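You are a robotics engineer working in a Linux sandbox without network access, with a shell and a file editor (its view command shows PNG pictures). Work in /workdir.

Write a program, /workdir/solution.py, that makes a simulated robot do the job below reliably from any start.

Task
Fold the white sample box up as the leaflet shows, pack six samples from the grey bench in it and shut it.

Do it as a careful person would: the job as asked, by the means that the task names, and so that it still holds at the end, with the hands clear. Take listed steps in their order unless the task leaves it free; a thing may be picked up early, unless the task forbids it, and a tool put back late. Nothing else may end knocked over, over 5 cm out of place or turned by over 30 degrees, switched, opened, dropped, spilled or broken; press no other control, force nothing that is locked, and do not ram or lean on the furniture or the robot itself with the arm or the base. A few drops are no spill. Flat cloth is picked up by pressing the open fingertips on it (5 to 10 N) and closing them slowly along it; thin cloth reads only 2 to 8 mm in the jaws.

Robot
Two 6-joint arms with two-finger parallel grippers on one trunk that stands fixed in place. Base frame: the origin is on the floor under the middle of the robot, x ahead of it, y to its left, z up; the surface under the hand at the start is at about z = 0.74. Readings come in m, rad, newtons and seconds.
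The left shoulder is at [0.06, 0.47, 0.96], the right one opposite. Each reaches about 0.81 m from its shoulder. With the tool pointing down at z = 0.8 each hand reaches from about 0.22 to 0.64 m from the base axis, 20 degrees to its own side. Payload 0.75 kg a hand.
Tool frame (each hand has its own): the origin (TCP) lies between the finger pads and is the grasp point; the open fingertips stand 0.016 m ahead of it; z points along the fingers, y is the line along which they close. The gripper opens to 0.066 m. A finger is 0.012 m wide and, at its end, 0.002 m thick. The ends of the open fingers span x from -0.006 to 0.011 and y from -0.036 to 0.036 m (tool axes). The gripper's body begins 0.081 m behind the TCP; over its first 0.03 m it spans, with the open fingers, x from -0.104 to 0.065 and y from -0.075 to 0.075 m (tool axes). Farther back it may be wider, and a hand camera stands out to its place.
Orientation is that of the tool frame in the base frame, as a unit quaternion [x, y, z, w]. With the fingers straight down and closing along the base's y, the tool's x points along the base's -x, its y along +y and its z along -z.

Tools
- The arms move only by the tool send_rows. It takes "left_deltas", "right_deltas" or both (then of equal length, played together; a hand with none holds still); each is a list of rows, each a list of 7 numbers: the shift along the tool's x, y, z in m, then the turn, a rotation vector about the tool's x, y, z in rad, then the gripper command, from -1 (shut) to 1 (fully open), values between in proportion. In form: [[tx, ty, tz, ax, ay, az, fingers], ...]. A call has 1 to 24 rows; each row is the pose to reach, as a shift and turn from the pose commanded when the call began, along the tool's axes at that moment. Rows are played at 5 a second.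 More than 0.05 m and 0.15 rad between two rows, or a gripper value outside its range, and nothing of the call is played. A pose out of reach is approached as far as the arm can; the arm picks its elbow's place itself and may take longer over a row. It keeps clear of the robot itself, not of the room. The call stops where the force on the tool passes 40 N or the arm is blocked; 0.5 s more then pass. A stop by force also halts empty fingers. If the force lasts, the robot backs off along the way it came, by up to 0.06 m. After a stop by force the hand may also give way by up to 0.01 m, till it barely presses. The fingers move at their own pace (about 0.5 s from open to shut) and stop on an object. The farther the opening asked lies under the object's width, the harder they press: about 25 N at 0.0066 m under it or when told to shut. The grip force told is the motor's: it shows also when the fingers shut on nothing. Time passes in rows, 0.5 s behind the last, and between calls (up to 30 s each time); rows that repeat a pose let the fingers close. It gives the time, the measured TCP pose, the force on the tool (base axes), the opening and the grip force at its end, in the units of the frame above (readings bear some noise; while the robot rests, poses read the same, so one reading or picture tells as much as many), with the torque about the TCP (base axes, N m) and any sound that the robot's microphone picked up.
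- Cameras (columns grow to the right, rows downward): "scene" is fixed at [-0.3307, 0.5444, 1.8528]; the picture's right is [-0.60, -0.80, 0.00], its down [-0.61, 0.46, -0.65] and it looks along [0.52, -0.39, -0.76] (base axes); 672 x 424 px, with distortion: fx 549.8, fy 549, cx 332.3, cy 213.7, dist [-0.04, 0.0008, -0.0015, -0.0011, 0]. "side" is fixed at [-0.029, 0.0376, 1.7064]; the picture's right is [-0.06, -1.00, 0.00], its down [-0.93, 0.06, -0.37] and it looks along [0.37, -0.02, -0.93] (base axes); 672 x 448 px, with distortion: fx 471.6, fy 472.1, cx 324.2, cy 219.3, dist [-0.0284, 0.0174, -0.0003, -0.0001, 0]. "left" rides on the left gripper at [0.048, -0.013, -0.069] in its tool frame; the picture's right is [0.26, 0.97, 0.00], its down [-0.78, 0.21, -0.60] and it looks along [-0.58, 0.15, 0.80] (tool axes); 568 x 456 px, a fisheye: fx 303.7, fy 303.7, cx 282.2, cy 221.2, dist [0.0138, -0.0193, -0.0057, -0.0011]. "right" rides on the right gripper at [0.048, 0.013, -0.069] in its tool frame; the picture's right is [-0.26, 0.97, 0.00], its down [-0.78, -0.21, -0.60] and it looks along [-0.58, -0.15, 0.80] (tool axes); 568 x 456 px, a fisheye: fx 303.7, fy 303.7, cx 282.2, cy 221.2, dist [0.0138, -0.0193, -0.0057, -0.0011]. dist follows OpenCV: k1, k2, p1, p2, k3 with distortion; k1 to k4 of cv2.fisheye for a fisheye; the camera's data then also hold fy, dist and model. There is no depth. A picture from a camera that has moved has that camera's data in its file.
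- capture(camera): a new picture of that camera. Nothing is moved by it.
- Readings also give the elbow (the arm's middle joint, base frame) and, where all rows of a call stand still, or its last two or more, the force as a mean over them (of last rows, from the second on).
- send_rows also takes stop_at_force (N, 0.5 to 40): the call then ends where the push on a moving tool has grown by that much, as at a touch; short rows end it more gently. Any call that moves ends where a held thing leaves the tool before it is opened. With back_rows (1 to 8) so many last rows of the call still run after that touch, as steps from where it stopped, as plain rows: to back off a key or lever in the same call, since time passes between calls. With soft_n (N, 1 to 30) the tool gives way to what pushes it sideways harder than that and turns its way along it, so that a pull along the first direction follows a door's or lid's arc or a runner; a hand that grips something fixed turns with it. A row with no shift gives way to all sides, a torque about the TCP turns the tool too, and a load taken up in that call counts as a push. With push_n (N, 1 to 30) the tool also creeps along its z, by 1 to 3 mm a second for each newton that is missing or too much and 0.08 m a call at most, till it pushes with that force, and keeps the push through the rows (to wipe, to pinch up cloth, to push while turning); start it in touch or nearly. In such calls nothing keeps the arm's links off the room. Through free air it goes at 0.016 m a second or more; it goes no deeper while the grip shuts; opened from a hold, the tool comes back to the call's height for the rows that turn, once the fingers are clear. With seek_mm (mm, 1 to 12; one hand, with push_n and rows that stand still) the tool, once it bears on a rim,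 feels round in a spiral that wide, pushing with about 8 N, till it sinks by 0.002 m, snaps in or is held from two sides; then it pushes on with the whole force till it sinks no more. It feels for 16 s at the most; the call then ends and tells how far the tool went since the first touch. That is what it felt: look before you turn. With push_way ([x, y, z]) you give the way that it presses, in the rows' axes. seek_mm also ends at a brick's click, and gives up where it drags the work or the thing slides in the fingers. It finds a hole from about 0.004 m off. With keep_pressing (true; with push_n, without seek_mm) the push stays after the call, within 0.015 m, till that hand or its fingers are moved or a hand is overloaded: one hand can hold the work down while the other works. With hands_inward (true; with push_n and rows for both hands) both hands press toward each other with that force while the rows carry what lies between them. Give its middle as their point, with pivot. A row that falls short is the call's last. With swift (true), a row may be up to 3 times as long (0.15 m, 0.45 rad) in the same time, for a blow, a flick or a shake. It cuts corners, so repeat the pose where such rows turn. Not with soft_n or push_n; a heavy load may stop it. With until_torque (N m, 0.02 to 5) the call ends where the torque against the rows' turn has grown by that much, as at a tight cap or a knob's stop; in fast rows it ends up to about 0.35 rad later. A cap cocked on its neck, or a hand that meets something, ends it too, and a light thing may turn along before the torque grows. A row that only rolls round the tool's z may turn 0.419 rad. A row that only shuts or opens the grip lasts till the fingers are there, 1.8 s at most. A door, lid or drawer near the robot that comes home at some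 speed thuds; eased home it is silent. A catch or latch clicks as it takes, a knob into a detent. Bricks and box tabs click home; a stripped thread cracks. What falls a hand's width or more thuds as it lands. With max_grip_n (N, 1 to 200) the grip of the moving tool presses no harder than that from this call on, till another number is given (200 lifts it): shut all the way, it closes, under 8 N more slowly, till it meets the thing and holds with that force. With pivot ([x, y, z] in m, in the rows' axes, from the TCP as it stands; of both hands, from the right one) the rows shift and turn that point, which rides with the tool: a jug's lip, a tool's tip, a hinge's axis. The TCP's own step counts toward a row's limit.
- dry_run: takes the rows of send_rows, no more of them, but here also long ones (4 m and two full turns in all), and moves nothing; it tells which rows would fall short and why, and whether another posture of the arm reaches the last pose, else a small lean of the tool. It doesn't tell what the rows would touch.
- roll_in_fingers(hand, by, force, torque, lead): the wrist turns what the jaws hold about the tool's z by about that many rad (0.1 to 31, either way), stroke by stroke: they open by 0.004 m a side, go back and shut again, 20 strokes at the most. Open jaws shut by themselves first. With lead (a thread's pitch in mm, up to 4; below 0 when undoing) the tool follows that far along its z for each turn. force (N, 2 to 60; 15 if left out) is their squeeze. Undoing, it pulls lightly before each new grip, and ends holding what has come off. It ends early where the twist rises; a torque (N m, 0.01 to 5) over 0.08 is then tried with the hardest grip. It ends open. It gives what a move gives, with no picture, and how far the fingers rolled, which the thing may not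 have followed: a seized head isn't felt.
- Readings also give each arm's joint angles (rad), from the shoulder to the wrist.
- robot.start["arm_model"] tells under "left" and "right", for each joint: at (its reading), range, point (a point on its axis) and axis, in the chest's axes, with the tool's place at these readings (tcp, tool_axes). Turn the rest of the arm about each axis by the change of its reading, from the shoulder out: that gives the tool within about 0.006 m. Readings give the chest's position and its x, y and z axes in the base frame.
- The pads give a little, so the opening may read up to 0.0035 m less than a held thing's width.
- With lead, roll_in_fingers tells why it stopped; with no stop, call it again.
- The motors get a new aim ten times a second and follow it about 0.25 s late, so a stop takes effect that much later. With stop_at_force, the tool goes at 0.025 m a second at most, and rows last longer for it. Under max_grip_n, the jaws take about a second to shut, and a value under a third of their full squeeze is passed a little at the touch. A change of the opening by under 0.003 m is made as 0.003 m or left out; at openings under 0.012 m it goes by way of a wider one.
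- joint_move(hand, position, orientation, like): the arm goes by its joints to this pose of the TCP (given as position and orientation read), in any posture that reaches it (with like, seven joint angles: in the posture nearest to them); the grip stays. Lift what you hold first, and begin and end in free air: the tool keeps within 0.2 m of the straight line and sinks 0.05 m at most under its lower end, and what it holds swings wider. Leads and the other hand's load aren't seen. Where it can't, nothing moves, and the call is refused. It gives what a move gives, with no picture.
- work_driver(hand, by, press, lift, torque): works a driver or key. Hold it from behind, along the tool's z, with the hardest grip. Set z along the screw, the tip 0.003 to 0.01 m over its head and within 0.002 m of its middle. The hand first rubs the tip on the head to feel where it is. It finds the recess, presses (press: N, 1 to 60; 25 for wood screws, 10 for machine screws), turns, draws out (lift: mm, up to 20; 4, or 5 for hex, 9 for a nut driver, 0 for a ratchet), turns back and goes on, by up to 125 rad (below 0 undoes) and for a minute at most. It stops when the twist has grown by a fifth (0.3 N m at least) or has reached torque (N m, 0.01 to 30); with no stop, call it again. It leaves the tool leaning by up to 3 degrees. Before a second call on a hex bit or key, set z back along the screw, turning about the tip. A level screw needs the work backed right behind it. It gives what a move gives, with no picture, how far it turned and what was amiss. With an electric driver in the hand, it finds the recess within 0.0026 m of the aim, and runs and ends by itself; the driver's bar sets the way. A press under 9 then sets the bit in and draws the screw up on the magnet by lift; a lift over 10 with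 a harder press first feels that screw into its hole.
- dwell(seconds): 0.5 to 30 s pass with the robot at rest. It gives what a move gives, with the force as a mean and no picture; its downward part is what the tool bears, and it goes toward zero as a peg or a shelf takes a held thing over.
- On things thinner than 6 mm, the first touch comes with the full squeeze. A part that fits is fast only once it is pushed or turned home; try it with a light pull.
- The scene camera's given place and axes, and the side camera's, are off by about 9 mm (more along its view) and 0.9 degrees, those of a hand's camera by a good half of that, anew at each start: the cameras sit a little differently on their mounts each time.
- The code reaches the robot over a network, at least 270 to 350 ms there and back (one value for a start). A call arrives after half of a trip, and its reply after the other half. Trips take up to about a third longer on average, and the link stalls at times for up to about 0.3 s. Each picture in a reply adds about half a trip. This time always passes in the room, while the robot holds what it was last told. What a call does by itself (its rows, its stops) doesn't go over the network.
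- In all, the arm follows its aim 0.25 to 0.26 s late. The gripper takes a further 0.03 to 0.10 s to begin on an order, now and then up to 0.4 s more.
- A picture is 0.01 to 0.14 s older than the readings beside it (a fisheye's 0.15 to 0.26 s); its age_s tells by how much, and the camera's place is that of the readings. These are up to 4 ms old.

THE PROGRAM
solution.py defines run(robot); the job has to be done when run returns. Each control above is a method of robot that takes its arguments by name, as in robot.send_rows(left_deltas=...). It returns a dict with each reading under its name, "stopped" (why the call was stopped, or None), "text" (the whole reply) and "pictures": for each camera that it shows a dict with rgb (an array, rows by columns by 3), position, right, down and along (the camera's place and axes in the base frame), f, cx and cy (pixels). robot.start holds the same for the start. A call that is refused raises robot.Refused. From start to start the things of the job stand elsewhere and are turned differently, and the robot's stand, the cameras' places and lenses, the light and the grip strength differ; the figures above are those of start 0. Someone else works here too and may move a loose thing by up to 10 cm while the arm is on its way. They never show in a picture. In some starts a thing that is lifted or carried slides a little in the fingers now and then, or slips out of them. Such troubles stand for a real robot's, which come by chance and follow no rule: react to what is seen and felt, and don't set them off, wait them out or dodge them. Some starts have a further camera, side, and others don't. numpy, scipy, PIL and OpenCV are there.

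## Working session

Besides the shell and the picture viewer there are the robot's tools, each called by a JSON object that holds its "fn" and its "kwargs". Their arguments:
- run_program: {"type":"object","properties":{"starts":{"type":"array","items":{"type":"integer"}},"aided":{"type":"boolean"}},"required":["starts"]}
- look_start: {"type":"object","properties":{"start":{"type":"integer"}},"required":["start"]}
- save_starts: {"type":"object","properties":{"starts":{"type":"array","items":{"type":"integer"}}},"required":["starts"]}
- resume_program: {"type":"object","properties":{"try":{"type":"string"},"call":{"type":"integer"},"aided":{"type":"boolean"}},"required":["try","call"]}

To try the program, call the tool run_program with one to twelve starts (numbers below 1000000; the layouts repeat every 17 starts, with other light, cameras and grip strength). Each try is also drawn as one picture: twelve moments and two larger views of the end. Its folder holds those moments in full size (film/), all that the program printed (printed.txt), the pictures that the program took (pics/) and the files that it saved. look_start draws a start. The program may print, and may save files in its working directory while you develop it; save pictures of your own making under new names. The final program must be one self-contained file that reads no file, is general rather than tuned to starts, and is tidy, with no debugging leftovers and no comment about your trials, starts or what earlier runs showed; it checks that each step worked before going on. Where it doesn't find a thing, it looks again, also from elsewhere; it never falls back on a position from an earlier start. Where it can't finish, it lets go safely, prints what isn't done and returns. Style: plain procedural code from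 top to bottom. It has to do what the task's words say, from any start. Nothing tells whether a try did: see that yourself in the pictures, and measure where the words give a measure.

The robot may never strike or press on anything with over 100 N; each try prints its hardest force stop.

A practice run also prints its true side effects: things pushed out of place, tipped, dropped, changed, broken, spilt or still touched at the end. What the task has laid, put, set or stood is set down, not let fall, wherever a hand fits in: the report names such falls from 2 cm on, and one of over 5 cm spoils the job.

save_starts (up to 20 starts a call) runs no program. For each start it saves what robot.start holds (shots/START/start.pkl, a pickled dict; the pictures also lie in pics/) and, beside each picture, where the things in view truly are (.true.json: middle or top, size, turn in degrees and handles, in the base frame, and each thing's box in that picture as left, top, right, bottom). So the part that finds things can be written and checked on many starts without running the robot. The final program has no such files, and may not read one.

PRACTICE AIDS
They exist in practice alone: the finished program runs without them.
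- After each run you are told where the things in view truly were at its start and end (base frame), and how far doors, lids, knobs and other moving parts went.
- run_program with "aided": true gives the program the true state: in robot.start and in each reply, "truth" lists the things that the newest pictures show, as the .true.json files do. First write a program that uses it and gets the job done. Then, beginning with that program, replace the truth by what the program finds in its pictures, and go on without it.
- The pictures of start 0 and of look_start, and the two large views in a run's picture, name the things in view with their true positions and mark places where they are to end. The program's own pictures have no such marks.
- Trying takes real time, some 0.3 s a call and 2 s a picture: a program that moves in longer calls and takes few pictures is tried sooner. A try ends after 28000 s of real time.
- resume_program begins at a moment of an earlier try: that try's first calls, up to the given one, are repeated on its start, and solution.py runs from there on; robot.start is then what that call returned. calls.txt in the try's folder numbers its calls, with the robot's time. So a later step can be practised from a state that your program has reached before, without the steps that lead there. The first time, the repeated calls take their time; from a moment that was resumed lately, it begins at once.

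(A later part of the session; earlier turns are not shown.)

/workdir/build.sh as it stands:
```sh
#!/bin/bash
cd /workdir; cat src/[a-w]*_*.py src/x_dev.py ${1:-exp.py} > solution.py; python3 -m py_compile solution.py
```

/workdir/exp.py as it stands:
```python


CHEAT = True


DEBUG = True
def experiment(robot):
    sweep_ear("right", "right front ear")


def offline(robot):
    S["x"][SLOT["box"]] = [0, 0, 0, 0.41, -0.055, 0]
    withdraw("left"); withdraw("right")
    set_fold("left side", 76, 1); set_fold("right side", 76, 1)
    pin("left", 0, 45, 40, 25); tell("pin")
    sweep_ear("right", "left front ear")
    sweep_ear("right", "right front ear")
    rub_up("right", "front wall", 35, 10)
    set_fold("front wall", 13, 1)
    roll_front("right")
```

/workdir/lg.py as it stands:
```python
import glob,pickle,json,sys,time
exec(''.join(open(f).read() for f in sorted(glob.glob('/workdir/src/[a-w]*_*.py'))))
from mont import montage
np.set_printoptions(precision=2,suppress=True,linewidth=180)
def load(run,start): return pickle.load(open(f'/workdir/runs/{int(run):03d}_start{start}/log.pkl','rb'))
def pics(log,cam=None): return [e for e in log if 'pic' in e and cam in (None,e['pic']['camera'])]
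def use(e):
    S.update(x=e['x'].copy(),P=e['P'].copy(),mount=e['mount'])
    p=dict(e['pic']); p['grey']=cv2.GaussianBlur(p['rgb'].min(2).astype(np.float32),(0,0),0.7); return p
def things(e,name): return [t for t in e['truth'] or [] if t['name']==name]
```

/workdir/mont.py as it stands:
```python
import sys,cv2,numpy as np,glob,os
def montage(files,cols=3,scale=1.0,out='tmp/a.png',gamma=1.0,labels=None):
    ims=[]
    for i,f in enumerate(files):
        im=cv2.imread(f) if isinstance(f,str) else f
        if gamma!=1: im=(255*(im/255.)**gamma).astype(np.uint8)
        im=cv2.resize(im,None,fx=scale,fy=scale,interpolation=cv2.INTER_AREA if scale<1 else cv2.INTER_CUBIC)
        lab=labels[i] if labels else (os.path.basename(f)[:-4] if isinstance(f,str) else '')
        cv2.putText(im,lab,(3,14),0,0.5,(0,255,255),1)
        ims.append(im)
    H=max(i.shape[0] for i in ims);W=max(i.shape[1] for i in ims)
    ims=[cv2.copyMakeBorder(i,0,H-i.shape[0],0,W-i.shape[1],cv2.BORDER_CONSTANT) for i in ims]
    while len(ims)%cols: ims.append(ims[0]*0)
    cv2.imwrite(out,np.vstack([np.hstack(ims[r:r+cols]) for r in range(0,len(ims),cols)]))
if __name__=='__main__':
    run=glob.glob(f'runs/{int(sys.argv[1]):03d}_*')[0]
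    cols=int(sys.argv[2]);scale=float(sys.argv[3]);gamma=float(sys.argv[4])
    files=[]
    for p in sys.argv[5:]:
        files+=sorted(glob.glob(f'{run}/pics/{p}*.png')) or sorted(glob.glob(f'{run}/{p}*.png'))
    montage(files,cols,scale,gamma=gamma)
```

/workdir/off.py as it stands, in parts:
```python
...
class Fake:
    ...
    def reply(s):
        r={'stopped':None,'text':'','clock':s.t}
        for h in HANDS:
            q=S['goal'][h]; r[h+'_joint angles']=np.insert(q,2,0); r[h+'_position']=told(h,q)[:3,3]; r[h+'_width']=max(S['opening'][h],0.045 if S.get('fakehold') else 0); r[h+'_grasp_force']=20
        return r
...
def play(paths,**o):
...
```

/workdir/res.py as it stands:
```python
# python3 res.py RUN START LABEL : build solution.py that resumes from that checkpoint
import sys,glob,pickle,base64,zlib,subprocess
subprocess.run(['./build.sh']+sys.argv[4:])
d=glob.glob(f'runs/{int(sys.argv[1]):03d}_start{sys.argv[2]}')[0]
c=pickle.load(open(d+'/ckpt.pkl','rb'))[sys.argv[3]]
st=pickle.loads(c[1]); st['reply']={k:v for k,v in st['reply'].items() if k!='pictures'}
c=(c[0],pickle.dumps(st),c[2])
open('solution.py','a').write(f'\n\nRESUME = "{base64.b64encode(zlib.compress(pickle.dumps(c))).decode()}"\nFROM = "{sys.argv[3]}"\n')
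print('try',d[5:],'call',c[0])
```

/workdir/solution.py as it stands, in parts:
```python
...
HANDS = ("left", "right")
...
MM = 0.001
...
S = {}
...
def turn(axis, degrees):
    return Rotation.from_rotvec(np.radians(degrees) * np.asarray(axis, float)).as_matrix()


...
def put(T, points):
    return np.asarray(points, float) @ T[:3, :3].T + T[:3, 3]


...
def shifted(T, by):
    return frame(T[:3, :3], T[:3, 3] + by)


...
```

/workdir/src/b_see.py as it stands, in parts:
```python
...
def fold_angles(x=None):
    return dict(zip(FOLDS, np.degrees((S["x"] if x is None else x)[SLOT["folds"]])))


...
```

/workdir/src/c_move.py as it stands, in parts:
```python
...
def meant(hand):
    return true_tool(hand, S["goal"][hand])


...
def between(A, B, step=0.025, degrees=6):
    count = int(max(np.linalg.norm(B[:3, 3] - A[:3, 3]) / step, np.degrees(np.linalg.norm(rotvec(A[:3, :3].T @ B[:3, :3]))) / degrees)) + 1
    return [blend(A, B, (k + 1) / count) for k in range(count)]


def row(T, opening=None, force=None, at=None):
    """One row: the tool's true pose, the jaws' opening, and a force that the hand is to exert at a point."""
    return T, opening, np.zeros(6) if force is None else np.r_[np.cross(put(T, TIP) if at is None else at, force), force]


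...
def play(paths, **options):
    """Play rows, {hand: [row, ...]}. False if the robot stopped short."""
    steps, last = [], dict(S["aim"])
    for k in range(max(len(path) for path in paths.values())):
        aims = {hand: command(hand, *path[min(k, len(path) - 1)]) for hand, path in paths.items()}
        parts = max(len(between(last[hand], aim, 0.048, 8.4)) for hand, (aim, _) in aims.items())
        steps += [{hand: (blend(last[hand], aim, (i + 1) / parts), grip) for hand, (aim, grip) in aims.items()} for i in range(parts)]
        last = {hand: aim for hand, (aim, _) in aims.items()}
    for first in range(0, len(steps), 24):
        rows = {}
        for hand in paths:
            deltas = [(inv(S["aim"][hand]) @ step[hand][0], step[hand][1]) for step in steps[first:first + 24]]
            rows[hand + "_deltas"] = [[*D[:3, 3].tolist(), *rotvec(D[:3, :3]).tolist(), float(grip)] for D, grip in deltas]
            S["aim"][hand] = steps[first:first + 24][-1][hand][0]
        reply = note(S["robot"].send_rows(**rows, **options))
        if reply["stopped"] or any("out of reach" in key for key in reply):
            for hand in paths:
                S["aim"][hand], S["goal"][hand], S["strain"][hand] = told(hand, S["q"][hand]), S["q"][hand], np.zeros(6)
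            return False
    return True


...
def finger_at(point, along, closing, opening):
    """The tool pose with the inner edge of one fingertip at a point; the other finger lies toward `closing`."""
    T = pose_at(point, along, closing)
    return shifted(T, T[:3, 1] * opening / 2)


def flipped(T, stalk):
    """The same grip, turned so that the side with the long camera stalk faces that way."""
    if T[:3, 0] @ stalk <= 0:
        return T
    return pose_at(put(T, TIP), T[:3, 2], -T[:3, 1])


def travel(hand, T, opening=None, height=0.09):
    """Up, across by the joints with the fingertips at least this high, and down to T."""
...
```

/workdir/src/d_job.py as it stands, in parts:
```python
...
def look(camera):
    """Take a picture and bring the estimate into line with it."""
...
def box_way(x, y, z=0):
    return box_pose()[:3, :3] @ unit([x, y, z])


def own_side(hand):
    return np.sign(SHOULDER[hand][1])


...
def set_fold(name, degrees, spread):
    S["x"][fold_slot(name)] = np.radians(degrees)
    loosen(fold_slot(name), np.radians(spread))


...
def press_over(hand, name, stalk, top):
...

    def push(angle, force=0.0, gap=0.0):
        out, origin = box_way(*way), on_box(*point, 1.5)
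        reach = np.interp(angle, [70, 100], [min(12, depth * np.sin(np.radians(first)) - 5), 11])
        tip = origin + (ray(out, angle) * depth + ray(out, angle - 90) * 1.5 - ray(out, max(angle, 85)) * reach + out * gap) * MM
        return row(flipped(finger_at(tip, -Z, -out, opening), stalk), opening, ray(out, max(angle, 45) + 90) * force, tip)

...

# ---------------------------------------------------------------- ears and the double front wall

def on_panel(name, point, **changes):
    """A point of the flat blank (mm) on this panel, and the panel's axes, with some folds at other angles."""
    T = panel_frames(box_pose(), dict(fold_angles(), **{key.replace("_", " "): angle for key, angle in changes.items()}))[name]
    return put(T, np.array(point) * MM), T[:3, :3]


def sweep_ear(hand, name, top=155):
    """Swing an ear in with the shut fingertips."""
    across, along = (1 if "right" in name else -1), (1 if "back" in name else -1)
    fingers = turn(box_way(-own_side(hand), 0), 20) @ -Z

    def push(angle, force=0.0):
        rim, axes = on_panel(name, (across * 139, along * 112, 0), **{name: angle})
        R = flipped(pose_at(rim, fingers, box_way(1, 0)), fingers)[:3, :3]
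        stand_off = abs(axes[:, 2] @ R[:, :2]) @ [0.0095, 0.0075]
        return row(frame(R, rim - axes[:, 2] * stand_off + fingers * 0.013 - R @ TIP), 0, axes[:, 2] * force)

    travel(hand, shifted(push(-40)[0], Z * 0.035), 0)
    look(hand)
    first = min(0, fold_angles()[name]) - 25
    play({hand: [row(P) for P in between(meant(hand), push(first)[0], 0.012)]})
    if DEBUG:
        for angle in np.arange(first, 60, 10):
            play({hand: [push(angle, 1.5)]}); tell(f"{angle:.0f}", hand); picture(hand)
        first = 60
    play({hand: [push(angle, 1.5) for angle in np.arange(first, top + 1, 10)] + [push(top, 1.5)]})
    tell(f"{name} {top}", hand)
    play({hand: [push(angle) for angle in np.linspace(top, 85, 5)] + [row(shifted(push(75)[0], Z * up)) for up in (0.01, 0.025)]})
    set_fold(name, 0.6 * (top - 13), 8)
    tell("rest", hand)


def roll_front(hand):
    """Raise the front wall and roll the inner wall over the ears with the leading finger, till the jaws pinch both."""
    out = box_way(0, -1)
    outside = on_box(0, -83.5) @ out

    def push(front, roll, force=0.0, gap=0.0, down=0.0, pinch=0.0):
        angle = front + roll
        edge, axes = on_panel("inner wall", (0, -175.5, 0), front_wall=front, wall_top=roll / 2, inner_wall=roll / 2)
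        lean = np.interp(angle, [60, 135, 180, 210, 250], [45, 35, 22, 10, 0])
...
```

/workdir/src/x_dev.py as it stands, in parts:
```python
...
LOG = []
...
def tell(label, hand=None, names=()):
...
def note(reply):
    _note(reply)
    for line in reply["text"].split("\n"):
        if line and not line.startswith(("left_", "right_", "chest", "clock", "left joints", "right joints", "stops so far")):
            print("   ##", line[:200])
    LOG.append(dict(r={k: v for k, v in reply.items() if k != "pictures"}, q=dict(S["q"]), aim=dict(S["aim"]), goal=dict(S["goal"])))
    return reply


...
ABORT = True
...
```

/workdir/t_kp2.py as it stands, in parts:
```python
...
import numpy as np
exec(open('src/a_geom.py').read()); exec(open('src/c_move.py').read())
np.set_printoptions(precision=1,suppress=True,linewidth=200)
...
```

```bash
cd /workdir
python3 - <<'E'
s=open('src/d_job.py').read()
a=s.index('def sweep_ear'); b=s.index('def roll_front')
s=s[:a]+'''def sweep_ear(hand, name, top=160):
    """Swing an ear in with one fingertip, low down, so that the side stays as it is."""
    across, along = (1 if "right" in name else -1), (1 if "back" in name else -1)
    opening, fingers = 0.025, turn(box_way(-own_side(hand), 0), 22) @ -Z

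    def push(angle, force=0.0):
        spot, axes = on_panel(name, (across * 110, along * 123, 0), **{name: angle})
        T = finger_at(spot, fingers, box_way(-across, 0), opening)
        corners = put(T, FINGER - Y * opening / 2)
        return row(flipped(shifted(T, -axes[:, 2] * ((corners - spot) @ axes[:, 2]).max()), fingers), opening, axes[:, 2] * force)

    travel(hand, shifted(push(-40)[0], Z * 0.045), opening)
    look(hand)
    first = min(0, fold_angles()[name]) - 15
    play({hand: [row(P) for P in between(meant(hand), push(first)[0], 0.012)] + [push(angle, 1.5) for angle in np.arange(first, 60, 8)]})
    tell(f"{name} 60", hand)
    play({hand: [push(angle, 1.5) for angle in np.linspace(60, top, 12)] + [push(top, 1.5)]})
    tell(f"{name} {top}", hand)
    play({hand: [push(angle) for angle in np.linspace(top, 85, 5)] + [row(shifted(push(75)[0], Z * up)) for up in (0.015, 0.04)]})
    set_fold(name, 0.6 * (top - 13), 8)
    tell("rest", hand)


'''+s[b:]
s=s.replace('''# ---------------------------------------------------------------- ears and the double front wall
''','''# ---------------------------------------------------------------- ears and the double front wall

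# corners of the last 28 mm of a finger
FINGER = np.array([(3.5 + way * (5 + 0.34 * back), -thick, 16 - back) for back in (0, 28) for way in (-1, 1) for thick in (0.087 * back, 1.5 + 0.45 * back)]) * MM

''')
open('src/d_job.py','w').write(s)
E
cp exp_a.py exp.py; python3 off.py | head -8; python3 res.py 27 7 pinned
```

```text
  12 pin          slack 0.31l2 pitch 0.57l miss -0l bench 24l room 136l hands 139 box 27l
  21 left front ear 60 slack 0.75r2 pitch 0.38r miss -0r bench 56r room 30r hands 75 box 55r
  24 left front ear 160 slack 0.66r2 pitch 0.52r miss -0r bench 67r room 90r hands 18 box 32r
  27 rest         slack 0.66r2 pitch 0.52r miss -0r bench 67r room 90r hands 18 box 32r
  34 right front ear 60 slack 0.39r2 pitch 0.66r miss -0r bench 56r room 50r hands 75 box 55r
  37 right front ear 160 slack 0.41r2 pitch 0.74r miss -0r bench 67r room 89r hands 18 box 32r
  39 rest         slack 0.41r2 pitch 0.74r miss -0r bench 67r room 89r hands 18 box 32r
  48 at edge      slack 0.63r2 pitch 0.66r miss -0r bench 74r room 127r hands 77 box 67r
try 027_start7 call 148
```

{"fn": "resume_program", "kwargs": {"try": "027_start7", "call": 148, "aided": true}}

```text
start 7: the program crashed; ended at 405 s after 11 calls; force stops 0; side effects: sample box is still touched; picture: runs/029_start7/film.png
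truly, at the start (base frame, m): white sample box middle [0.389, 0.145, 0.741], turned 8.0 degrees; sample middle [0.488, -0.149, 0.749], turned -88.0 degrees; white sample box inside top [0.389, 0.146, 0.743], turned 8.0 degrees; sample middle [0.519, -0.224, 0.749], turned -82.0 degrees; sample middle [0.422, -0.239, 0.749], turned -78.0 degrees; sample middle [0.321, -0.248, 0.749], turned -67.0 degrees; sample middle [0.405, -0.112, 0.749], turned -96.0 degrees; sample middle [0.318, -0.102, 0.749], turned -119.0 degrees; white sample box front wall middle [0.403, 0.041, 0.741], turned to -0.0 degrees (shut 90.0, open 0.0); white sample box left front ear middle [0.285, 0.023, 0.741], turned to -0.0 degrees (shut 90.0, open 0.0); white sample box wall top middle [0.406, 0.016, 0.741], turned to -0.0 degrees (shut 90.0, open 0.0); white sample box inner wall middle [0.41, -0.01, 0.741], turned to 0.0 degrees (shut 90.0, open 0.0); white sample box left side middle [0.271, 0.129, 0.741], turned to 0.0 degrees (shut 90.0, open 0.0); white sample box right front ear middle [0.521, 0.054, 0.741], turned to -0.0 degrees (shut 90.0, open 0.0); white sample box back wall middle [0.375, 0.248, 0.741], turned to -0.0 degrees (shut 90.0, open 0.0); white sample box right side middle [0.507, 0.16, 0.741], turned to 0.0 degrees (shut 90.0, open 0.0)
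truly, at the end (base frame, m): white sample box middle [0.414, -0.056, 0.741], turned -5.0 degrees; sample middle [0.591, -0.37, 0.749], turned -179.0 degrees; white sample box inside top [0.414, -0.054, 0.743], turned -5.0 degrees; sample middle [0.511, -0.37, 0.749], turned 179.0 degrees; sample middle [0.43, -0.371, 0.749], turned -177.0 degrees; sample middle [0.349, -0.372, 0.749], turned -178.0 degrees; sample middle [0.59, -0.294, 0.749], turned 179.0 degrees; sample middle [0.509, -0.294, 0.749], turned -179.0 degrees; white sample box right front ear middle [0.508, -0.171, 0.763], turned to -2.9 degrees (shut 90.0, open 0.0); white sample box back wall middle [0.424, 0.048, 0.741], turned to 0.0 degrees (shut 90.0, open 0.0); white sample box left side middle [0.313, -0.046, 0.764], turned to 77.7 degrees (shut 90.0, open 0.0); white sample box right side middle [0.516, -0.065, 0.763], turned to 74.7 degrees (shut 90.0, open 0.0); white sample box right back ear middle [0.528, 0.038, 0.762], turned to -5.3 degrees (shut 90.0, open 0.0); white sample box left back ear middle [0.312, 0.056, 0.761], turned to -24.8 degrees (shut 90.0, open 0.0); white sample box front wall middle [0.405, -0.159, 0.742], turned to 0.0 degrees (shut 90.0, open 0.0); white sample box wall top middle [0.402, -0.185, 0.742], turned to 0.0 degrees (shut 90.0, open 0.0)
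truly, parts that move: white sample box front wall turns from 90 (shut) to 0 (open) degrees: -0 at the start, -0 to -0 on the way, 0 at the end; white sample box left front ear turns from 90 (shut) to 0 (open) degrees: -0 at the start, -24.9 to 156.4 on the way, 81.7 at the end; white sample box wall top turns from 90 (shut) to 0 (open) degrees: -0 at the start, -0 to -0 on the way, 0 at the end; white sample box inner wall turns from 90 (shut) to 0 (open) degrees: 0 at the start, 0 to 0 on the way, -0 at the end; white sample box left side turns from 90 (shut) to 0 (open) degrees: 0 at the start, 0 to 79.5 on the way, 77.7 at the end; white sample box right front ear turns from 90 (shut) to 0 (open) degrees: -0 at the start, -5.3 to -0 on the way, -2.9 at the end; white sample box back wall turns from 90 (shut) to 0 (open) degrees: -0 at the start, -0 to -0 on the way, 0 at the end; white sample box right side turns from 90 (shut) to 0 (open) degrees: 0 at the start, 0 to 77.2 on the way, 74.7 at the end
390s left front ear 60: box 414,-56,-5 ls=79 lfe=52 lbe?=-25 rs=77 rbe=-5 rfe?=-5 |r -53,-108,22 lag -0.1,0.5,0.7 w25.1 g0 F-7,-6,3
393s left front ear 160: box 414,-56,-5 ls=78 lfe=156 lbe=-25 rs=77 rbe=-5 rfe?=-5 |r -65,-42,18 lag -2.5,-2.2,-1.0 w24.8 g0 F-2,-5,3
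395s rest: box 414,-56,-5 ls=78 lfe=82 lbe?=-25 rs=77 rbe=-5 rfe?=-5 |r -48,-96,60 lag -2.0,0.1,-2.1 w24.8 g0 F-1,0,-4
   look right err 1,-0,0.0 lfe88/82
   ## right hand out of reach, approached as far as the arm can: row 13 (row 13: joint 6 at its end (1 is at the shoulder); short by 0.001 m and 0.052 rad)
402s right front ear 60: box 414,-56,-5 ls=78 lfe?=82 lbe=-25 rs=71 rbe=-5 rfe=-2 |r 133,-109,38 lag 0.0,0.0,0.0 w24.8 g0 F7,-0,3
   ## right hand out of reach, approached as far as the arm can: row 1 (row 1: joint 6 at its end (1 is at the shoulder); short by 0.005 m and 0.122 rad)
403s right front ear 160: box 414,-56,-5 ls=78 lfe?=82 lbe=-25 rs=71 rbe=-5 rfe=-2 |r 134,-109,37 lag 0.0,0.0,0.0 w25.1 g1 F10,1,4
   ## right hand out of reach, approached as far as the arm can: row 1 (row 1: joint 6 at its end (1 is at the shoulder); short by 0.007 m and 0.122 rad)
404s rest: box 414,-56,-5 ls=78 lfe?=82 lbe=-25 rs=72 rbe=-5 rfe=-2 |r 133,-109,37 lag 0.0,0.0,0.0 w25.1 g1 F9,2,3
ckpt ears 158
   ## right hand out of reach, approached as far as the arm can: row 2 (row 2: joint 6 at its end (1 is at the shoulder); short by 0.013 m and 0.0 rad)
ckpt end 159
Traceback (most recent call last):
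  File "solution.py", line 1228, in run
    experiment(robot)
    ~~~~~~~~~~^^^^^^^
  File "solution.py", line 1268, in experiment
    rub_up("right", "front wall", 35, 10)
    ~~~~~~^^^^^^^^^^^^^^^^^^^^^^^^^^^^^^^
  File "solution.py", line 968, in rub_up
    travel(hand, *rub(0, 4, 30)[:2], height=0.06)
    ~~~~~~^^^^^^^^^^^^^^^^^^^^^^^^^^^^^^^^^^^^^^^
  File "solution.py", line 685, in travel
    raise Stuck(f"the {hand} hand was stopped on its way")
<run_path>.Stuck: the right hand was stopped on its way
```

```bash
cd /workdir; python3 - <<'E'
from lg import *
L=load(29,7)
for e in L:
    if 'r' in e: print(round(e['r']['clock']),e['q']['right'],e['goal']['right'])
L=load(27,7)
print()
for e in L[-32:]:
    if 'r' in e: print(round(e['r']['clock']),e['q']['right'],e['goal']['right'])
E
```

```text
385 [0.82 0.25 2.26 0.72 0.36 1.86] [0.83 0.26 2.26 0.71 0.36 1.87]
390 [0.65 0.44 2.09 0.76 0.42 1.66] [0.65 0.44 2.09 0.77 0.42 1.65]
393 [0.79 0.53 1.91 0.63 0.45 1.92] [0.79 0.53 1.9  0.62 0.44 1.93]
395 [0.66 0.37 2.02 0.61 0.53 1.83] [0.66 0.36 2.02 0.61 0.53 1.84]
398 [0.42 0.75 1.35 0.5  0.88 1.78] [0.42 0.75 1.35 0.5  0.87 1.79]
402 [0.42 0.75 1.41 0.52 0.81 3.03] [ 0.51  0.63  1.7   0.59  0.65 -1.42]
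403 [0.41 0.75 1.42 0.53 0.8  3.03] [ 0.61  0.76  1.44  0.5   0.73 -1.23]
404 [0.41 0.74 1.43 0.55 0.79 3.02] [ 0.54  0.54  1.68  0.53  0.73 -1.32]
405 [0.41 0.72 1.44 0.55 0.82 3.03] [0.55 0.47 1.91 0.3  0.66 0.4 ]

359 [ 0.44 -0.15  1.95  0.07  1.32  0.39] [ 0.44 -0.15  1.95  0.07  1.32  0.39]
365 [ 0.44 -0.15  1.95  0.07  1.32  0.39] [ 0.44 -0.15  1.95  0.07  1.32  0.39]
367 [ 0.44 -0.15  1.95  0.07  1.32  0.39] [ 0.44 -0.15  1.95  0.07  1.32  0.39]
370 [ 0.44 -0.15  1.95  0.07  1.32  0.39] [ 0.44 -0.15  1.95  0.07  1.32  0.39]
374 [ 0.44 -0.15  1.95  0.07  1.32  0.39] [ 0.44 -0.15  1.95  0.07  1.32  0.39]
377 [ 0.44 -0.15  1.95  0.07  1.32  0.39] [ 0.44 -0.15  1.95  0.07  1.32  0.39]
380 [ 0.44 -0.15  1.96  0.07  1.32  0.39] [ 0.44 -0.15  1.95  0.07  1.32  0.39]
384 [ 0.89  0.25  2.18  0.5   0.44 -1.01] [ 0.89  0.26  2.18  0.51  0.43 -1.01]
391 [ 0.82  0.46  1.92  0.5   0.5  -1.06] [ 0.84  0.47  1.91  0.49  0.5  -1.04]
392 [ 0.84  0.47  1.91  0.49  0.5  -1.03] [ 0.84  0.47  1.91  0.49  0.5  -1.04]
394 [ 0.76  0.33  2.04  0.51  0.53 -1.13] [ 0.75  0.33  2.04  0.52  0.53 -1.14]
397 [ 0.45  0.79  1.21  0.42  0.97 -1.24] [ 0.45  0.79  1.21  0.42  0.97 -1.25]
403 [ 0.57  0.75  1.35  0.43  0.82 -1.17] [ 0.58  0.76  1.35  0.43  0.82 -1.16]
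406 [ 0.51  0.61  1.53  0.45  0.81 -1.25] [ 0.51  0.61  1.52  0.45  0.82 -1.25]
410 [0.54 0.46 1.9  0.3  0.66 0.42] [0.55 0.46 1.9  0.29 0.67 0.43]
412 [0.55 0.53 1.9  0.32 0.61 0.4 ] [0.55 0.53 1.89 0.31 0.61 0.4 ]
413 [0.55 0.53 1.89 0.32 0.61 0.39] [0.55 0.53 1.89 0.31 0.61 0.4 ]
414 [0.56 0.53 1.89 0.31 0.62 0.4 ] [0.55 0.53 1.89 0.31 0.61 0.4 ]
415 [0.55 0.53 1.9  0.32 0.6  0.4 ] [0.55 0.53 1.89 0.31 0.61 0.4 ]
418 [0.56 0.54 1.89 0.33 0.59 0.4 ] [0.56 0.54 1.89 0.32 0.6  0.4 ]
420 [0.56 0.51 1.88 0.32 0.64 0.43] [0.56 0.51 1.88 0.3  0.64 0.42]
421 [0.57 0.48 1.87 0.3  0.67 0.45] [0.57 0.47 1.87 0.29 0.68 0.45]
423 [0.59 0.45 1.83 0.3  0.73 0.48] [0.59 0.44 1.83 0.27 0.75 0.49]
425 [0.54 0.44 1.9  0.29 0.69 0.42] [0.54 0.44 1.9  0.29 0.69 0.42]
```

```bash
cd /workdir; sed -i 's/@ axes\[:, 2\]).max()), fingers), opening/@ axes[:, 2]).max()), -own_side(hand) * Y), opening/' src/d_job.py; python3 off.py | head -8; python3 res.py 27 7 pinned
```

```text
  12 pin          slack 0.31l2 pitch 0.57l miss -0l bench 24l room 136l hands 139 box 27l
  21 left front ear 60 slack 0.75r2 pitch 0.38r miss -0r bench 56r room 30r hands 75 box 55r
  24 left front ear 160 slack 0.66r2 pitch 0.52r miss -0r bench 67r room 90r hands 18 box 32r
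  27 rest         slack 0.66r2 pitch 0.52r miss -0r bench 67r room 90r hands 18 box 32r
  34 right front ear 60 slack 0.39r2 pitch 0.66r miss -0r bench 56r room 50r hands 75 box 55r
  37 right front ear 160 slack 0.41r2 pitch 0.74r miss -0r bench 67r room 89r hands 18 box 32r
  39 rest         slack 0.41r2 pitch 0.74r miss -0r bench 67r room 89r hands 18 box 32r
  48 at edge      slack 0.63r2 pitch 0.66r miss -0r bench 74r room 127r hands 77 box 67r
try 027_start7 call 148
```

{"fn": "resume_program", "kwargs": {"try": "027_start7", "call": 148, "aided": true}}

```text
start 7: the program ran to its end; ended at 428 s after 23 calls; force stops 1, the hardest at 49 N; side effects: sample box is still touched; picture: runs/030_start7/film.png
truly, at the start (base frame, m): white sample box middle [0.389, 0.145, 0.741], turned 8.0 degrees; sample middle [0.488, -0.149, 0.749], turned -88.0 degrees; white sample box inside top [0.389, 0.146, 0.743], turned 8.0 degrees; sample middle [0.519, -0.224, 0.749], turned -82.0 degrees; sample middle [0.422, -0.239, 0.749], turned -78.0 degrees; sample middle [0.321, -0.248, 0.749], turned -67.0 degrees; sample middle [0.405, -0.112, 0.749], turned -96.0 degrees; sample middle [0.318, -0.102, 0.749], turned -119.0 degrees; white sample box front wall middle [0.403, 0.041, 0.741], turned to -0.0 degrees (shut 90.0, open 0.0); white sample box left front ear middle [0.285, 0.023, 0.741], turned to -0.0 degrees (shut 90.0, open 0.0); white sample box wall top middle [0.406, 0.016, 0.741], turned to -0.0 degrees (shut 90.0, open 0.0); white sample box inner wall middle [0.41, -0.01, 0.741], turned to 0.0 degrees (shut 90.0, open 0.0); white sample box left side middle [0.271, 0.129, 0.741], turned to 0.0 degrees (shut 90.0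, open 0.0); white sample box right front ear middle [0.521, 0.054, 0.741], turned to -0.0 degrees (shut 90.0, open 0.0); white sample box back wall middle [0.375, 0.248, 0.741], turned to -0.0 degrees (shut 90.0, open 0.0); white sample box right side middle [0.507, 0.16, 0.741], turned to 0.0 degrees (shut 90.0, open 0.0)
truly, at the end (base frame, m): white sample box middle [0.407, -0.003, 0.742], turned -4.0 degrees; sample middle [0.591, -0.37, 0.749], turned -179.0 degrees; white sample box inside top [0.407, -0.002, 0.743], turned -4.0 degrees; sample middle [0.511, -0.37, 0.749], turned 179.0 degrees; sample middle [0.43, -0.371, 0.749], turned -177.0 degrees; sample middle [0.349, -0.372, 0.749], turned -178.0 degrees; sample middle [0.59, -0.294, 0.749], turned 179.0 degrees; sample middle [0.509, -0.294, 0.749], turned -179.0 degrees; white sample box inner wall middle [0.397, -0.158, 0.742], turned to 0.3 degrees (shut 90.0, open 0.0); white sample box wall top middle [0.399, -0.133, 0.742], turned to 0.3 degrees (shut 90.0, open 0.0); white sample box front wall middle [0.4, -0.107, 0.741], turned to -0.0 degrees (shut 90.0, open 0.0); white sample box right side middle [0.51, -0.01, 0.763], turned to 73.5 degrees (shut 90.0, open 0.0); white sample box back wall middle [0.414, 0.101, 0.741], turned to 0.0 degrees (shut 90.0, open 0.0); white sample box left side middle [0.307, 0.003, 0.764], turned to 79.7 degrees (shut 90.0, open 0.0); white sample box right front ear middle [0.504, -0.117, 0.763], turned to -2.7 degrees (shut 90.0, open 0.0); white sample box left front ear middle [0.302, -0.103, 0.764], turned to 3.7 degrees (shut 90.0, open 0.0)
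truly, parts that move: white sample box front wall turns from 90 (shut) to 0 (open) degrees: -0 at the start, -0 to -0 on the way, -0 at the end; white sample box left front ear turns from 90 (shut) to 0 (open) degrees: -0 at the start, -24.9 to 4 on the way, 3.7 at the end; white sample box wall top turns from 90 (shut) to 0 (open) degrees: -0 at the start, -0 to 0.3 on the way, 0.3 at the end; white sample box inner wall turns from 90 (shut) to 0 (open) degrees: 0 at the start, 0 to 0.3 on the way, 0.3 at the end; white sample box left side turns from 90 (shut) to 0 (open) degrees: 0 at the start, 0 to 80.1 on the way, 79.7 at the end; white sample box right front ear turns from 90 (shut) to 0 (open) degrees: -0 at the start, -5.3 to -0 on the way, -2.7 at the end; white sample box back wall turns from 90 (shut) to 0 (open) degrees: -0 at the start, -0 to -0 on the way, 0 at the end; white sample box right side turns from 90 (shut) to 0 (open) degrees: 0 at the start, 0 to 77.2 on the way, 73.5 at the end
   ## stopped in row 4 (right hand): the force on the tool passed its limit at 49 N (the readings are from after the stop); the commanded pose is now the measured one
387s left front ear 60: box 415,-55,-5 ls=79 lfe=-25 lbe=-25 rs=77 rbe=-5 rfe?=-5 |r -128,-101,42 lag 0.0,0.0,0.0 w24.6 g0 F-1,-1,5
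390s left front ear 160: box 449,-20,4 ls=80 lfe=4 lbe=-25 rs=77 rbe?=-5 rfe?=-5 |r -63,-37,25 lag -0.6,3.2,5.5 w24.8 g0 F-4,-7,2
393s rest: box 452,-21,5 ls=80 lfe=4 lbe=-25 rs=77 rbe?=-5 rfe?=-5 |r -43,-90,68 lag 2.9,5.4,5.8 w24.8 g0 F1,2,-5
   look right err 0,-0,0.0 lfe88/4
400s right front ear 60: box 418,-10,-2 ls=80 lfe?=4 lbe?=-25 rs=75 rbe=-5 rfe=-2 |r 54,-100,28 lag 1.2,6.6,7.5 w24.8 g0 F12,5,-6
404s right front ear 160: box 413,-1,-2 ls=80 lfe=4 lbe?=-25 rs=73 rbe=-5 rfe=-3 |r 72,-38,31 lag 7.3,0.6,12.1 w24.8 g0 F-13,-8,2
406s rest: box 407,-3,-4 ls=80 lfe?=4 lbe?=-25 rs=74 rbe=-5 rfe=-3 |r 49,-94,70 lag 2.8,1.8,7.9 w24.8 g0 F-1,-0,-4
ckpt ears 158
   look right err 0,-0,0.2 lfe88/4
419s at edge: box 407,-3,-4 ls=80 lfe=4 lbe?=-25 rs=74 rbe?=-5 rfe=-3 |r -4,-131,15 lag -4.2,22.8,10.4 w44.9 g0 F-0,-1,-5
421s rub 10: box 407,-3,-4 ls=80 lfe=4 lbe?=-25 rs=74 rbe?=-5 rfe=-3 |r -3,-127,33 lag -3.2,25.3,12.8 w44.9 g0 F1,-0,-6
423s rub 20: box 407,-3,-4 ls=80 lfe=4 lbe?=-25 rs=74 rbe?=-5 rfe=-3 |r -5,-124,48 lag -4.7,24.5,11.7 w44.9 g0 F0,-0,-4
425s rub 35: box 407,-3,-4 ls=80 lfe=4 lbe?=-25 rs=74 rbe?=-5 rfe=-3 |r -7,-116,66 lag -6.7,21.0,8.1 w44.9 g0 F-0,-1,-5
427s rest: box 407,-3,-4 ls=80 lfe=4 lbe?=-25 rs=74 rbe?=-5 rfe=-3 |r 2,-157,49 lag 1.5,4.3,6.0 w44.9 g0 F6,5,-3
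ckpt rubbed 169
ckpt end 171
```

```bash
cd /workdir; python3 - <<'E'
from lg import *
L=load(30,7)
for e in L:
    if 'r' in e: print(round(e['r']['clock']),e['q']['right'],e['goal']['right'],np.array(e['r']['right_position'])*1000,e['aim']['right'][:3,3]*1000)
E
head -12 runs/030_start7/calls.txt | cut -c1-300; tail -25 runs/030_start7/calls.txt | cut -c1-200; python3 mont.py 30 3 0.6 0.8 film/0[1-6]
```

```text
384 [ 0.85  0.26  2.22  0.64  0.39 -1.19] [ 0.85  0.26  2.22  0.66  0.39 -1.2 ] [ 281.1 -151.2  815.4] [ 279.85 -148.68  815.8 ]
387 [ 0.84  0.3   2.23  0.79  0.36 -1.36] [ 0.67  0.45  2.05  0.72  0.44 -1.43] [ 281.9 -150.5  803.3] [ 362.27 -158.6   789.37]
390 [ 0.81  0.53  1.85  0.58  0.47 -1.14] [ 0.8   0.55  1.85  0.58  0.48 -1.16] [351.9 -90.9 787.3] [351.47 -86.46 787.8 ]
393 [ 0.69  0.36  1.97  0.58  0.54 -1.25] [ 0.68  0.37  1.98  0.58  0.56 -1.25] [ 366.2 -146.5  829.9] [ 371.02 -146.41  839.59]
395 [ 0.43  0.75  1.3   0.49  0.9  -1.32] [ 0.43  0.76  1.3   0.48  0.91 -1.32] [ 537.9 -168.7  820.4] [ 537.68 -169.91  818.15]
400 [ 0.54  0.81  1.29  0.49  0.82 -1.42] [ 0.53  0.83  1.29  0.48  0.82 -1.42] [ 515.4 -119.8  790. ] [ 515.28 -115.31  803.37]
404 [ 0.62  0.97  0.96  0.42  0.93 -1.23] [ 0.63  0.99  0.97  0.42  0.94 -1.24] [527.4 -55.8 793.1] [528.26 -52.33 794.54]
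406 [ 0.55  0.74  1.28  0.45  0.89 -1.35] [ 0.55  0.75  1.28  0.45  0.89 -1.35] [ 509.9 -113.7  832. ] [ 516.52 -111.73  849.37]
410 [0.53 0.66 1.49 0.27 0.89 0.27] [0.53 0.68 1.5  0.27 0.89 0.27] [ 474.7 -176.5  802.2] [ 473.86 -179.34  797.53]
413 [0.66 0.58 1.75 0.28 0.66 0.51] [0.66 0.59 1.76 0.28 0.66 0.51] [ 406.1 -160.2  774.8] [ 406.65 -158.57  782.38]
414 [0.66 0.58 1.76 0.27 0.66 0.53] [0.66 0.59 1.76 0.28 0.66 0.51] [ 404.8 -162.1  773.9] [ 403.13 -164.63  771.35]
416 [0.66 0.59 1.76 0.29 0.65 0.51] [0.66 0.59 1.76 0.28 0.66 0.51] [ 402.3 -162.4  769.8] [ 401.43 -165.91  766.14]
417 [0.66 0.6  1.75 0.28 0.66 0.51] [0.66 0.59 1.76 0.28 0.66 0.51] [ 403.7 -162.7  769.2] [ 407.18 -163.46  768.72]
419 [0.7  0.6  1.73 0.31 0.64 0.52] [0.66 0.61 1.75 0.28 0.65 0.51] [ 400.3 -138.5  774.5] [ 403.8  -131.07  785.17]
421 [0.7  0.56 1.72 0.3  0.67 0.54] [0.66 0.58 1.74 0.27 0.69 0.53] [ 401.3 -134.9  793.3] [ 404.   -128.46  805.38]
423 [0.71 0.53 1.71 0.28 0.71 0.57] [0.67 0.55 1.73 0.26 0.74 0.55] [ 399.8 -131.4  808.1] [ 402.38 -124.96  820.04]
425 [0.72 0.51 1.68 0.27 0.77 0.59] [0.69 0.52 1.68 0.24 0.8  0.59] [ 398.2 -123.6  826.5] [ 400.51 -116.39  839.16]
427 [0.65 0.5  1.76 0.26 0.74 0.53] [0.65 0.51 1.77 0.26 0.74 0.52] [ 403.8 -164.7  808.7] [ 406.78 -167.2   815.83]
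1 1.3 s joint_move
2 2.4 s joint_move
3 4.2 s send_rows
4 6.4 s send_rows
5 6.7 s capture
6 10.8 s send_rows
7 11.2 s capture
8 14.5 s send_rows
9 14.8 s capture
10 18.9 s send_rows
11 19.2 s capture
12 22.1 s send_rows
147 377.7 s capture
148 380.2 s send_rows
149 384.4 s send_rows
150 384.8 s capture
151 386.7 s send_rows
152 390.3 s send_rows
153 392.6 s send_rows
154 395.2 s send_rows
155 395.5 s capture
156 400.3 s send_rows
157 403.8 s send_rows
158 406.0 s send_rows
159 410.1 s send_rows
160 410.4 s capture
161 413.2 s send_rows
162 414.5 s send_rows
163 415.7 s send_rows
164 416.9 s send_rows
165 419.4 s send_rows
166 421.2 s send_rows
167 423.1 s send_rows
168 424.9 s send_rows
169 426.7 s send_rows
170 427.0 s capture
171 427.5 s capture
```

View /workdir/tmp/a.png

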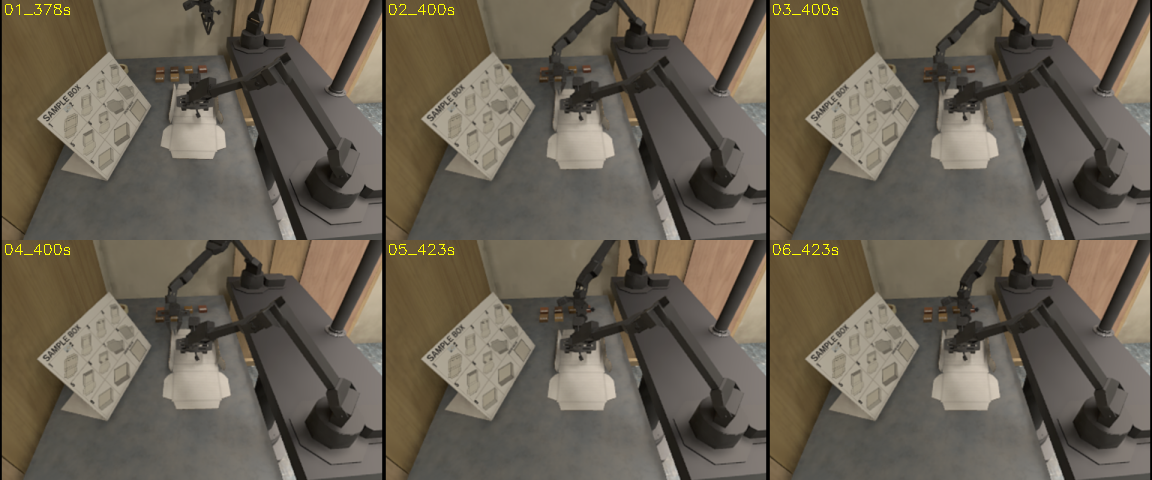

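```bash
cd /workdir; python3 - <<'E'
from lg import *
L=load(30,7)
for e in L[:5]:
    if 'r' in e: print(round(e['r']['clock']),np.array(e['r']['left_position'])*1000,e['r']['left_force'])
s=open('src/d_job.py').read()
s=s.replace("opening, fingers = 0.025, turn(","opening, fingers = 0.05, turn(")
s=s.replace('''    def push(angle, force=0.0):
        spot, axes''','''    def push(angle, force=0.0, gap=0.0):
        spot, axes''').replace("-axes[:, 2] * ((corners - spot) @ axes[:, 2]).max())","-axes[:, 2] * (((corners - spot) @ axes[:, 2]).max() + gap))")
s=s.replace('''    travel(hand, shifted(push(-40)[0], Z * 0.045), opening)
    look(hand)
    first = min(0, fold_angles()[name]) - 15
    play({hand: [row(P) for P in between(meant(hand), push(first)[0], 0.012)] + [push(angle, 1.5) for angle in np.arange(first, 60, 8)]})''','''    travel(hand, shifted(push(fold_angles()[name], gap=0.02)[0], Z * 0.045), opening)
    look(hand)
    first = fold_angles()[name]
    rows = [row(P) for P in between(meant(hand), push(first, gap=0.02)[0], 0.012)] + [push(first, gap=0.01)]
    play({hand: rows + [push(angle, 1.5) for angle in np.arange(first, 60, 8)]})''')
open('src/d_job.py','w').write(s)
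s=open('src/c_move.py').read()
s=s.replace('''            for hand in paths:
                S["aim"][hand], S["goal"]''','''            for hand in HANDS if reply["stopped"] else paths:
                S["aim"][hand], S["goal"]''')
open('src/c_move.py','w').write(s)
s=open('src/x_dev.py').read()
s=s.replace('''    LOG.append(dict(r=''','''    if ABORT and (reply["stopped"] and "left the tool" not in reply["stopped"] or any("out of reach" in k for k in reply)):
        tell("STOP", HANDS)
        raise RuntimeError("stop")
    LOG.append(dict(r=''')
open('src/x_dev.py','w').write(s)
E
python3 res.py 27 7 pinned
```

```text
384 [424.7   0.7 764.2] [5.7, -4.4, 26.5]
387 [424.9   1.  764.3] [-2.3, 3.3, 1.5]
390 [426.3   2.3 764.5] [-1.0, 2.2, 0.5]
393 [426.3   2.2 764.6] [-0.7, 2.0, 1.5]
try 027_start7 call 148
```

{"fn": "resume_program", "kwargs": {"try": "027_start7", "call": 148, "aided": true}}

```text
start 7: the program ran to its end; ended at 426 s after 21 calls; force stops 0; side effects: sample box is still touched; picture: runs/031_start7/film.png
truly, at the start (base frame, m): white sample box middle [0.389, 0.145, 0.741], turned 8.0 degrees; sample middle [0.488, -0.149, 0.749], turned -88.0 degrees; white sample box inside top [0.389, 0.146, 0.743], turned 8.0 degrees; sample middle [0.519, -0.224, 0.749], turned -82.0 degrees; sample middle [0.422, -0.239, 0.749], turned -78.0 degrees; sample middle [0.321, -0.248, 0.749], turned -67.0 degrees; sample middle [0.405, -0.112, 0.749], turned -96.0 degrees; sample middle [0.318, -0.102, 0.749], turned -119.0 degrees; white sample box front wall middle [0.403, 0.041, 0.741], turned to -0.0 degrees (shut 90.0, open 0.0); white sample box left front ear middle [0.285, 0.023, 0.741], turned to -0.0 degrees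 (shut 90.0, open 0.0); white sample box wall top middle [0.406, 0.016, 0.741], turned to -0.0 degrees (shut 90.0, open 0.0); white sample box inner wall middle [0.41, -0.01, 0.741], turned to 0.0 degrees (shut 90.0, open 0.0); white sample box left side middle [0.271, 0.129, 0.741], turned to 0.0 degrees (shut 90.0, open 0.0); white sample box right front ear middle [0.521, 0.054, 0.741], turned to -0.0 degrees (shut 90.0, open 0.0); white sample box back wall middle [0.375, 0.248, 0.741], turned to -0.0 degrees (shut 90.0, open 0.0); white sample box right side middle [0.507, 0.16, 0.741], turned to 0.0 degrees (shut 90.0, open 0.0)
truly, at the end (base frame, m): white sample box middle [0.415, -0.055, 0.741], turned -5.0 degrees; sample middle [0.591, -0.37, 0.749], turned -179.0 degrees; white sample box inside top [0.415, -0.053, 0.743], turned -5.0 degrees; sample middle [0.511, -0.37, 0.749], turned 179.0 degrees; sample middle [0.43, -0.371, 0.749], turned -177.0 degrees; sample middle [0.349, -0.372, 0.749], turned -178.0 degrees; sample middle [0.59, -0.294, 0.749], turned 179.0 degrees; sample middle [0.509, -0.294, 0.749], turned -179.0 degrees; white sample box back wall middle [0.424, 0.049, 0.742], turned to 0.1 degrees (shut 90.0, open 0.0); white sample box inner wall middle [0.401, -0.21, 0.742], turned to -0.1 degrees (shut 90.0, open 0.0); white sample box wall top middle [0.404, -0.184, 0.742], turned to -0.2 degrees (shut 90.0, open 0.0); white sample box front wall middle [0.406, -0.159, 0.742], turned to 0.4 degrees (shut 90.0, open 0.0); white sample box right front ear middle [0.484, -0.144, 0.772], turned to 79.7 degrees (shut 90.0, open 0.0); white sample box left side middle [0.314, -0.046, 0.764], turned to 77.8 degrees (shut 90.0, open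 0.0); white sample box right side middle [0.518, -0.063, 0.763], turned to 71.8 degrees (shut 90.0, open 0.0); white sample box right back ear middle [0.529, 0.04, 0.762], turned to -5.3 degrees (shut 90.0, open 0.0)
truly, parts that move: white sample box front wall turns from 90 (shut) to 0 (open) degrees: -0 at the start, -0 to 10.2 on the way, 0.4 at the end; white sample box left front ear turns from 90 (shut) to 0 (open) degrees: -0 at the start, -24.9 to 160.5 on the way, 84.2 at the end; white sample box wall top turns from 90 (shut) to 0 (open) degrees: -0 at the start, -0.2 to 10.1 on the way, -0.2 at the end; white sample box inner wall turns from 90 (shut) to 0 (open) degrees: 0 at the start, -0.1 to 9.1 on the way, -0.1 at the end; white sample box left side turns from 90 (shut) to 0 (open) degrees: 0 at the start, 0 to 80.2 on the way, 77.8 at the end; white sample box right front ear turns from 90 (shut) to 0 (open) degrees: -0 at the start, -5.3 to 153.2 on the way, 79.7 at the end; white sample box back wall turns from 90 (shut) to 0 (open) degrees: -0 at the start, -0 to 0.1 on the way, 0.1 at the end; white sample box right side turns from 90 (shut) to 0 (open) degrees: 0 at the start, 0 to 82.1 on the way, 71.8 at the end
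389s left front ear 60: box 415,-56,-5 ls=80 lfe=56 lbe?=-25 rs=77 rbe=-5 rfe?=-5 |r -42,-108,22 lag -0.5,0.6,0.9 w49.9 g1 F-7,-6,2
393s left front ear 160: box 415,-56,-5 ls=78 lfe=160 lbe=-25 rs=77 rbe=-5 rfe?=-5 |r -52,-41,19 lag -2.3,-0.5,-0.7 w49.7 g0 F-3,-6,3
395s rest: box 415,-56,-5 ls=78 lfe=84 lbe?=-25 rs=77 rbe=-5 rfe?=-5 |r -33,-94,62 lag -0.3,2.2,-0.6 w49.9 g0 F2,2,-4
   look right err 0,0,-0.2 lfe88/84
402s right front ear 60: box 415,-56,-5 ls=78 lfe?=84 lbe?=-25 rs=82 rbe=-5 rfe=63 |r 39,-106,20 lag -0.7,0.8,-0.4 w49.9 g1 F9,4,-5
405s right front ear 160: box 415,-56,-5 ls=78 lfe?=84 lbe=-25 rs=72 rbe=-5 rfe=153 |r 52,-42,20 lag 3.1,-1.8,1.3 w49.9 g0 F-8,-8,3
407s rest: box 415,-56,-5 ls=78 lfe?=84 lbe?=-25 rs=72 rbe=-5 rfe=80 |r 33,-96,62 lag 0.4,-0.5,-0.3 w49.9 g0 F-1,-0,-5
ckpt ears 158
417s at edge: box 415,-55,-5 ls=78 lfe=84 lbe?=-25 rs=72 rbe?=-5 rfe=80 |r 1,-151,5 lag 0.7,1.9,0.8 w46.7 g6 F-0,-10,-1
419s rub 10: box 415,-55,-5 ls=78 fw=5 lfe=84 lbe?=-25 wt=4 iw=4 rs=72 rbe?=-5 rfe=80 |r 1,-150,20 lag 1.2,2.2,-0.7 w46.2 g5 F0,-10,-5
421s rub 20: box 415,-55,-5 ls=78 fw=10 lfe=84 lbe?=-25 wt=10 iw=9 rs=72 rbe?=-5 rfe=80 |r 1,-145,36 lag 0.9,3.0,-0.3 w46.0 g5 F-2,-9,-3
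423s rub 35: box 415,-55,-5 ls=78 lfe=84 lbe?=-25 rs=72 rbe?=-5 rfe=80 |r -8,-119,58 lag -8.3,17.8,0.1 w44.9 g0 F0,-1,-5
425s rest: box 415,-55,-5 ls=78 lfe?=84 lbe?=-25 rs=72 rbe=-5 rfe=80 |r -0,-161,43 lag -0.4,1.0,-0.5 w44.9 g0 F6,5,-4
ckpt rubbed 167
ckpt end 169
```

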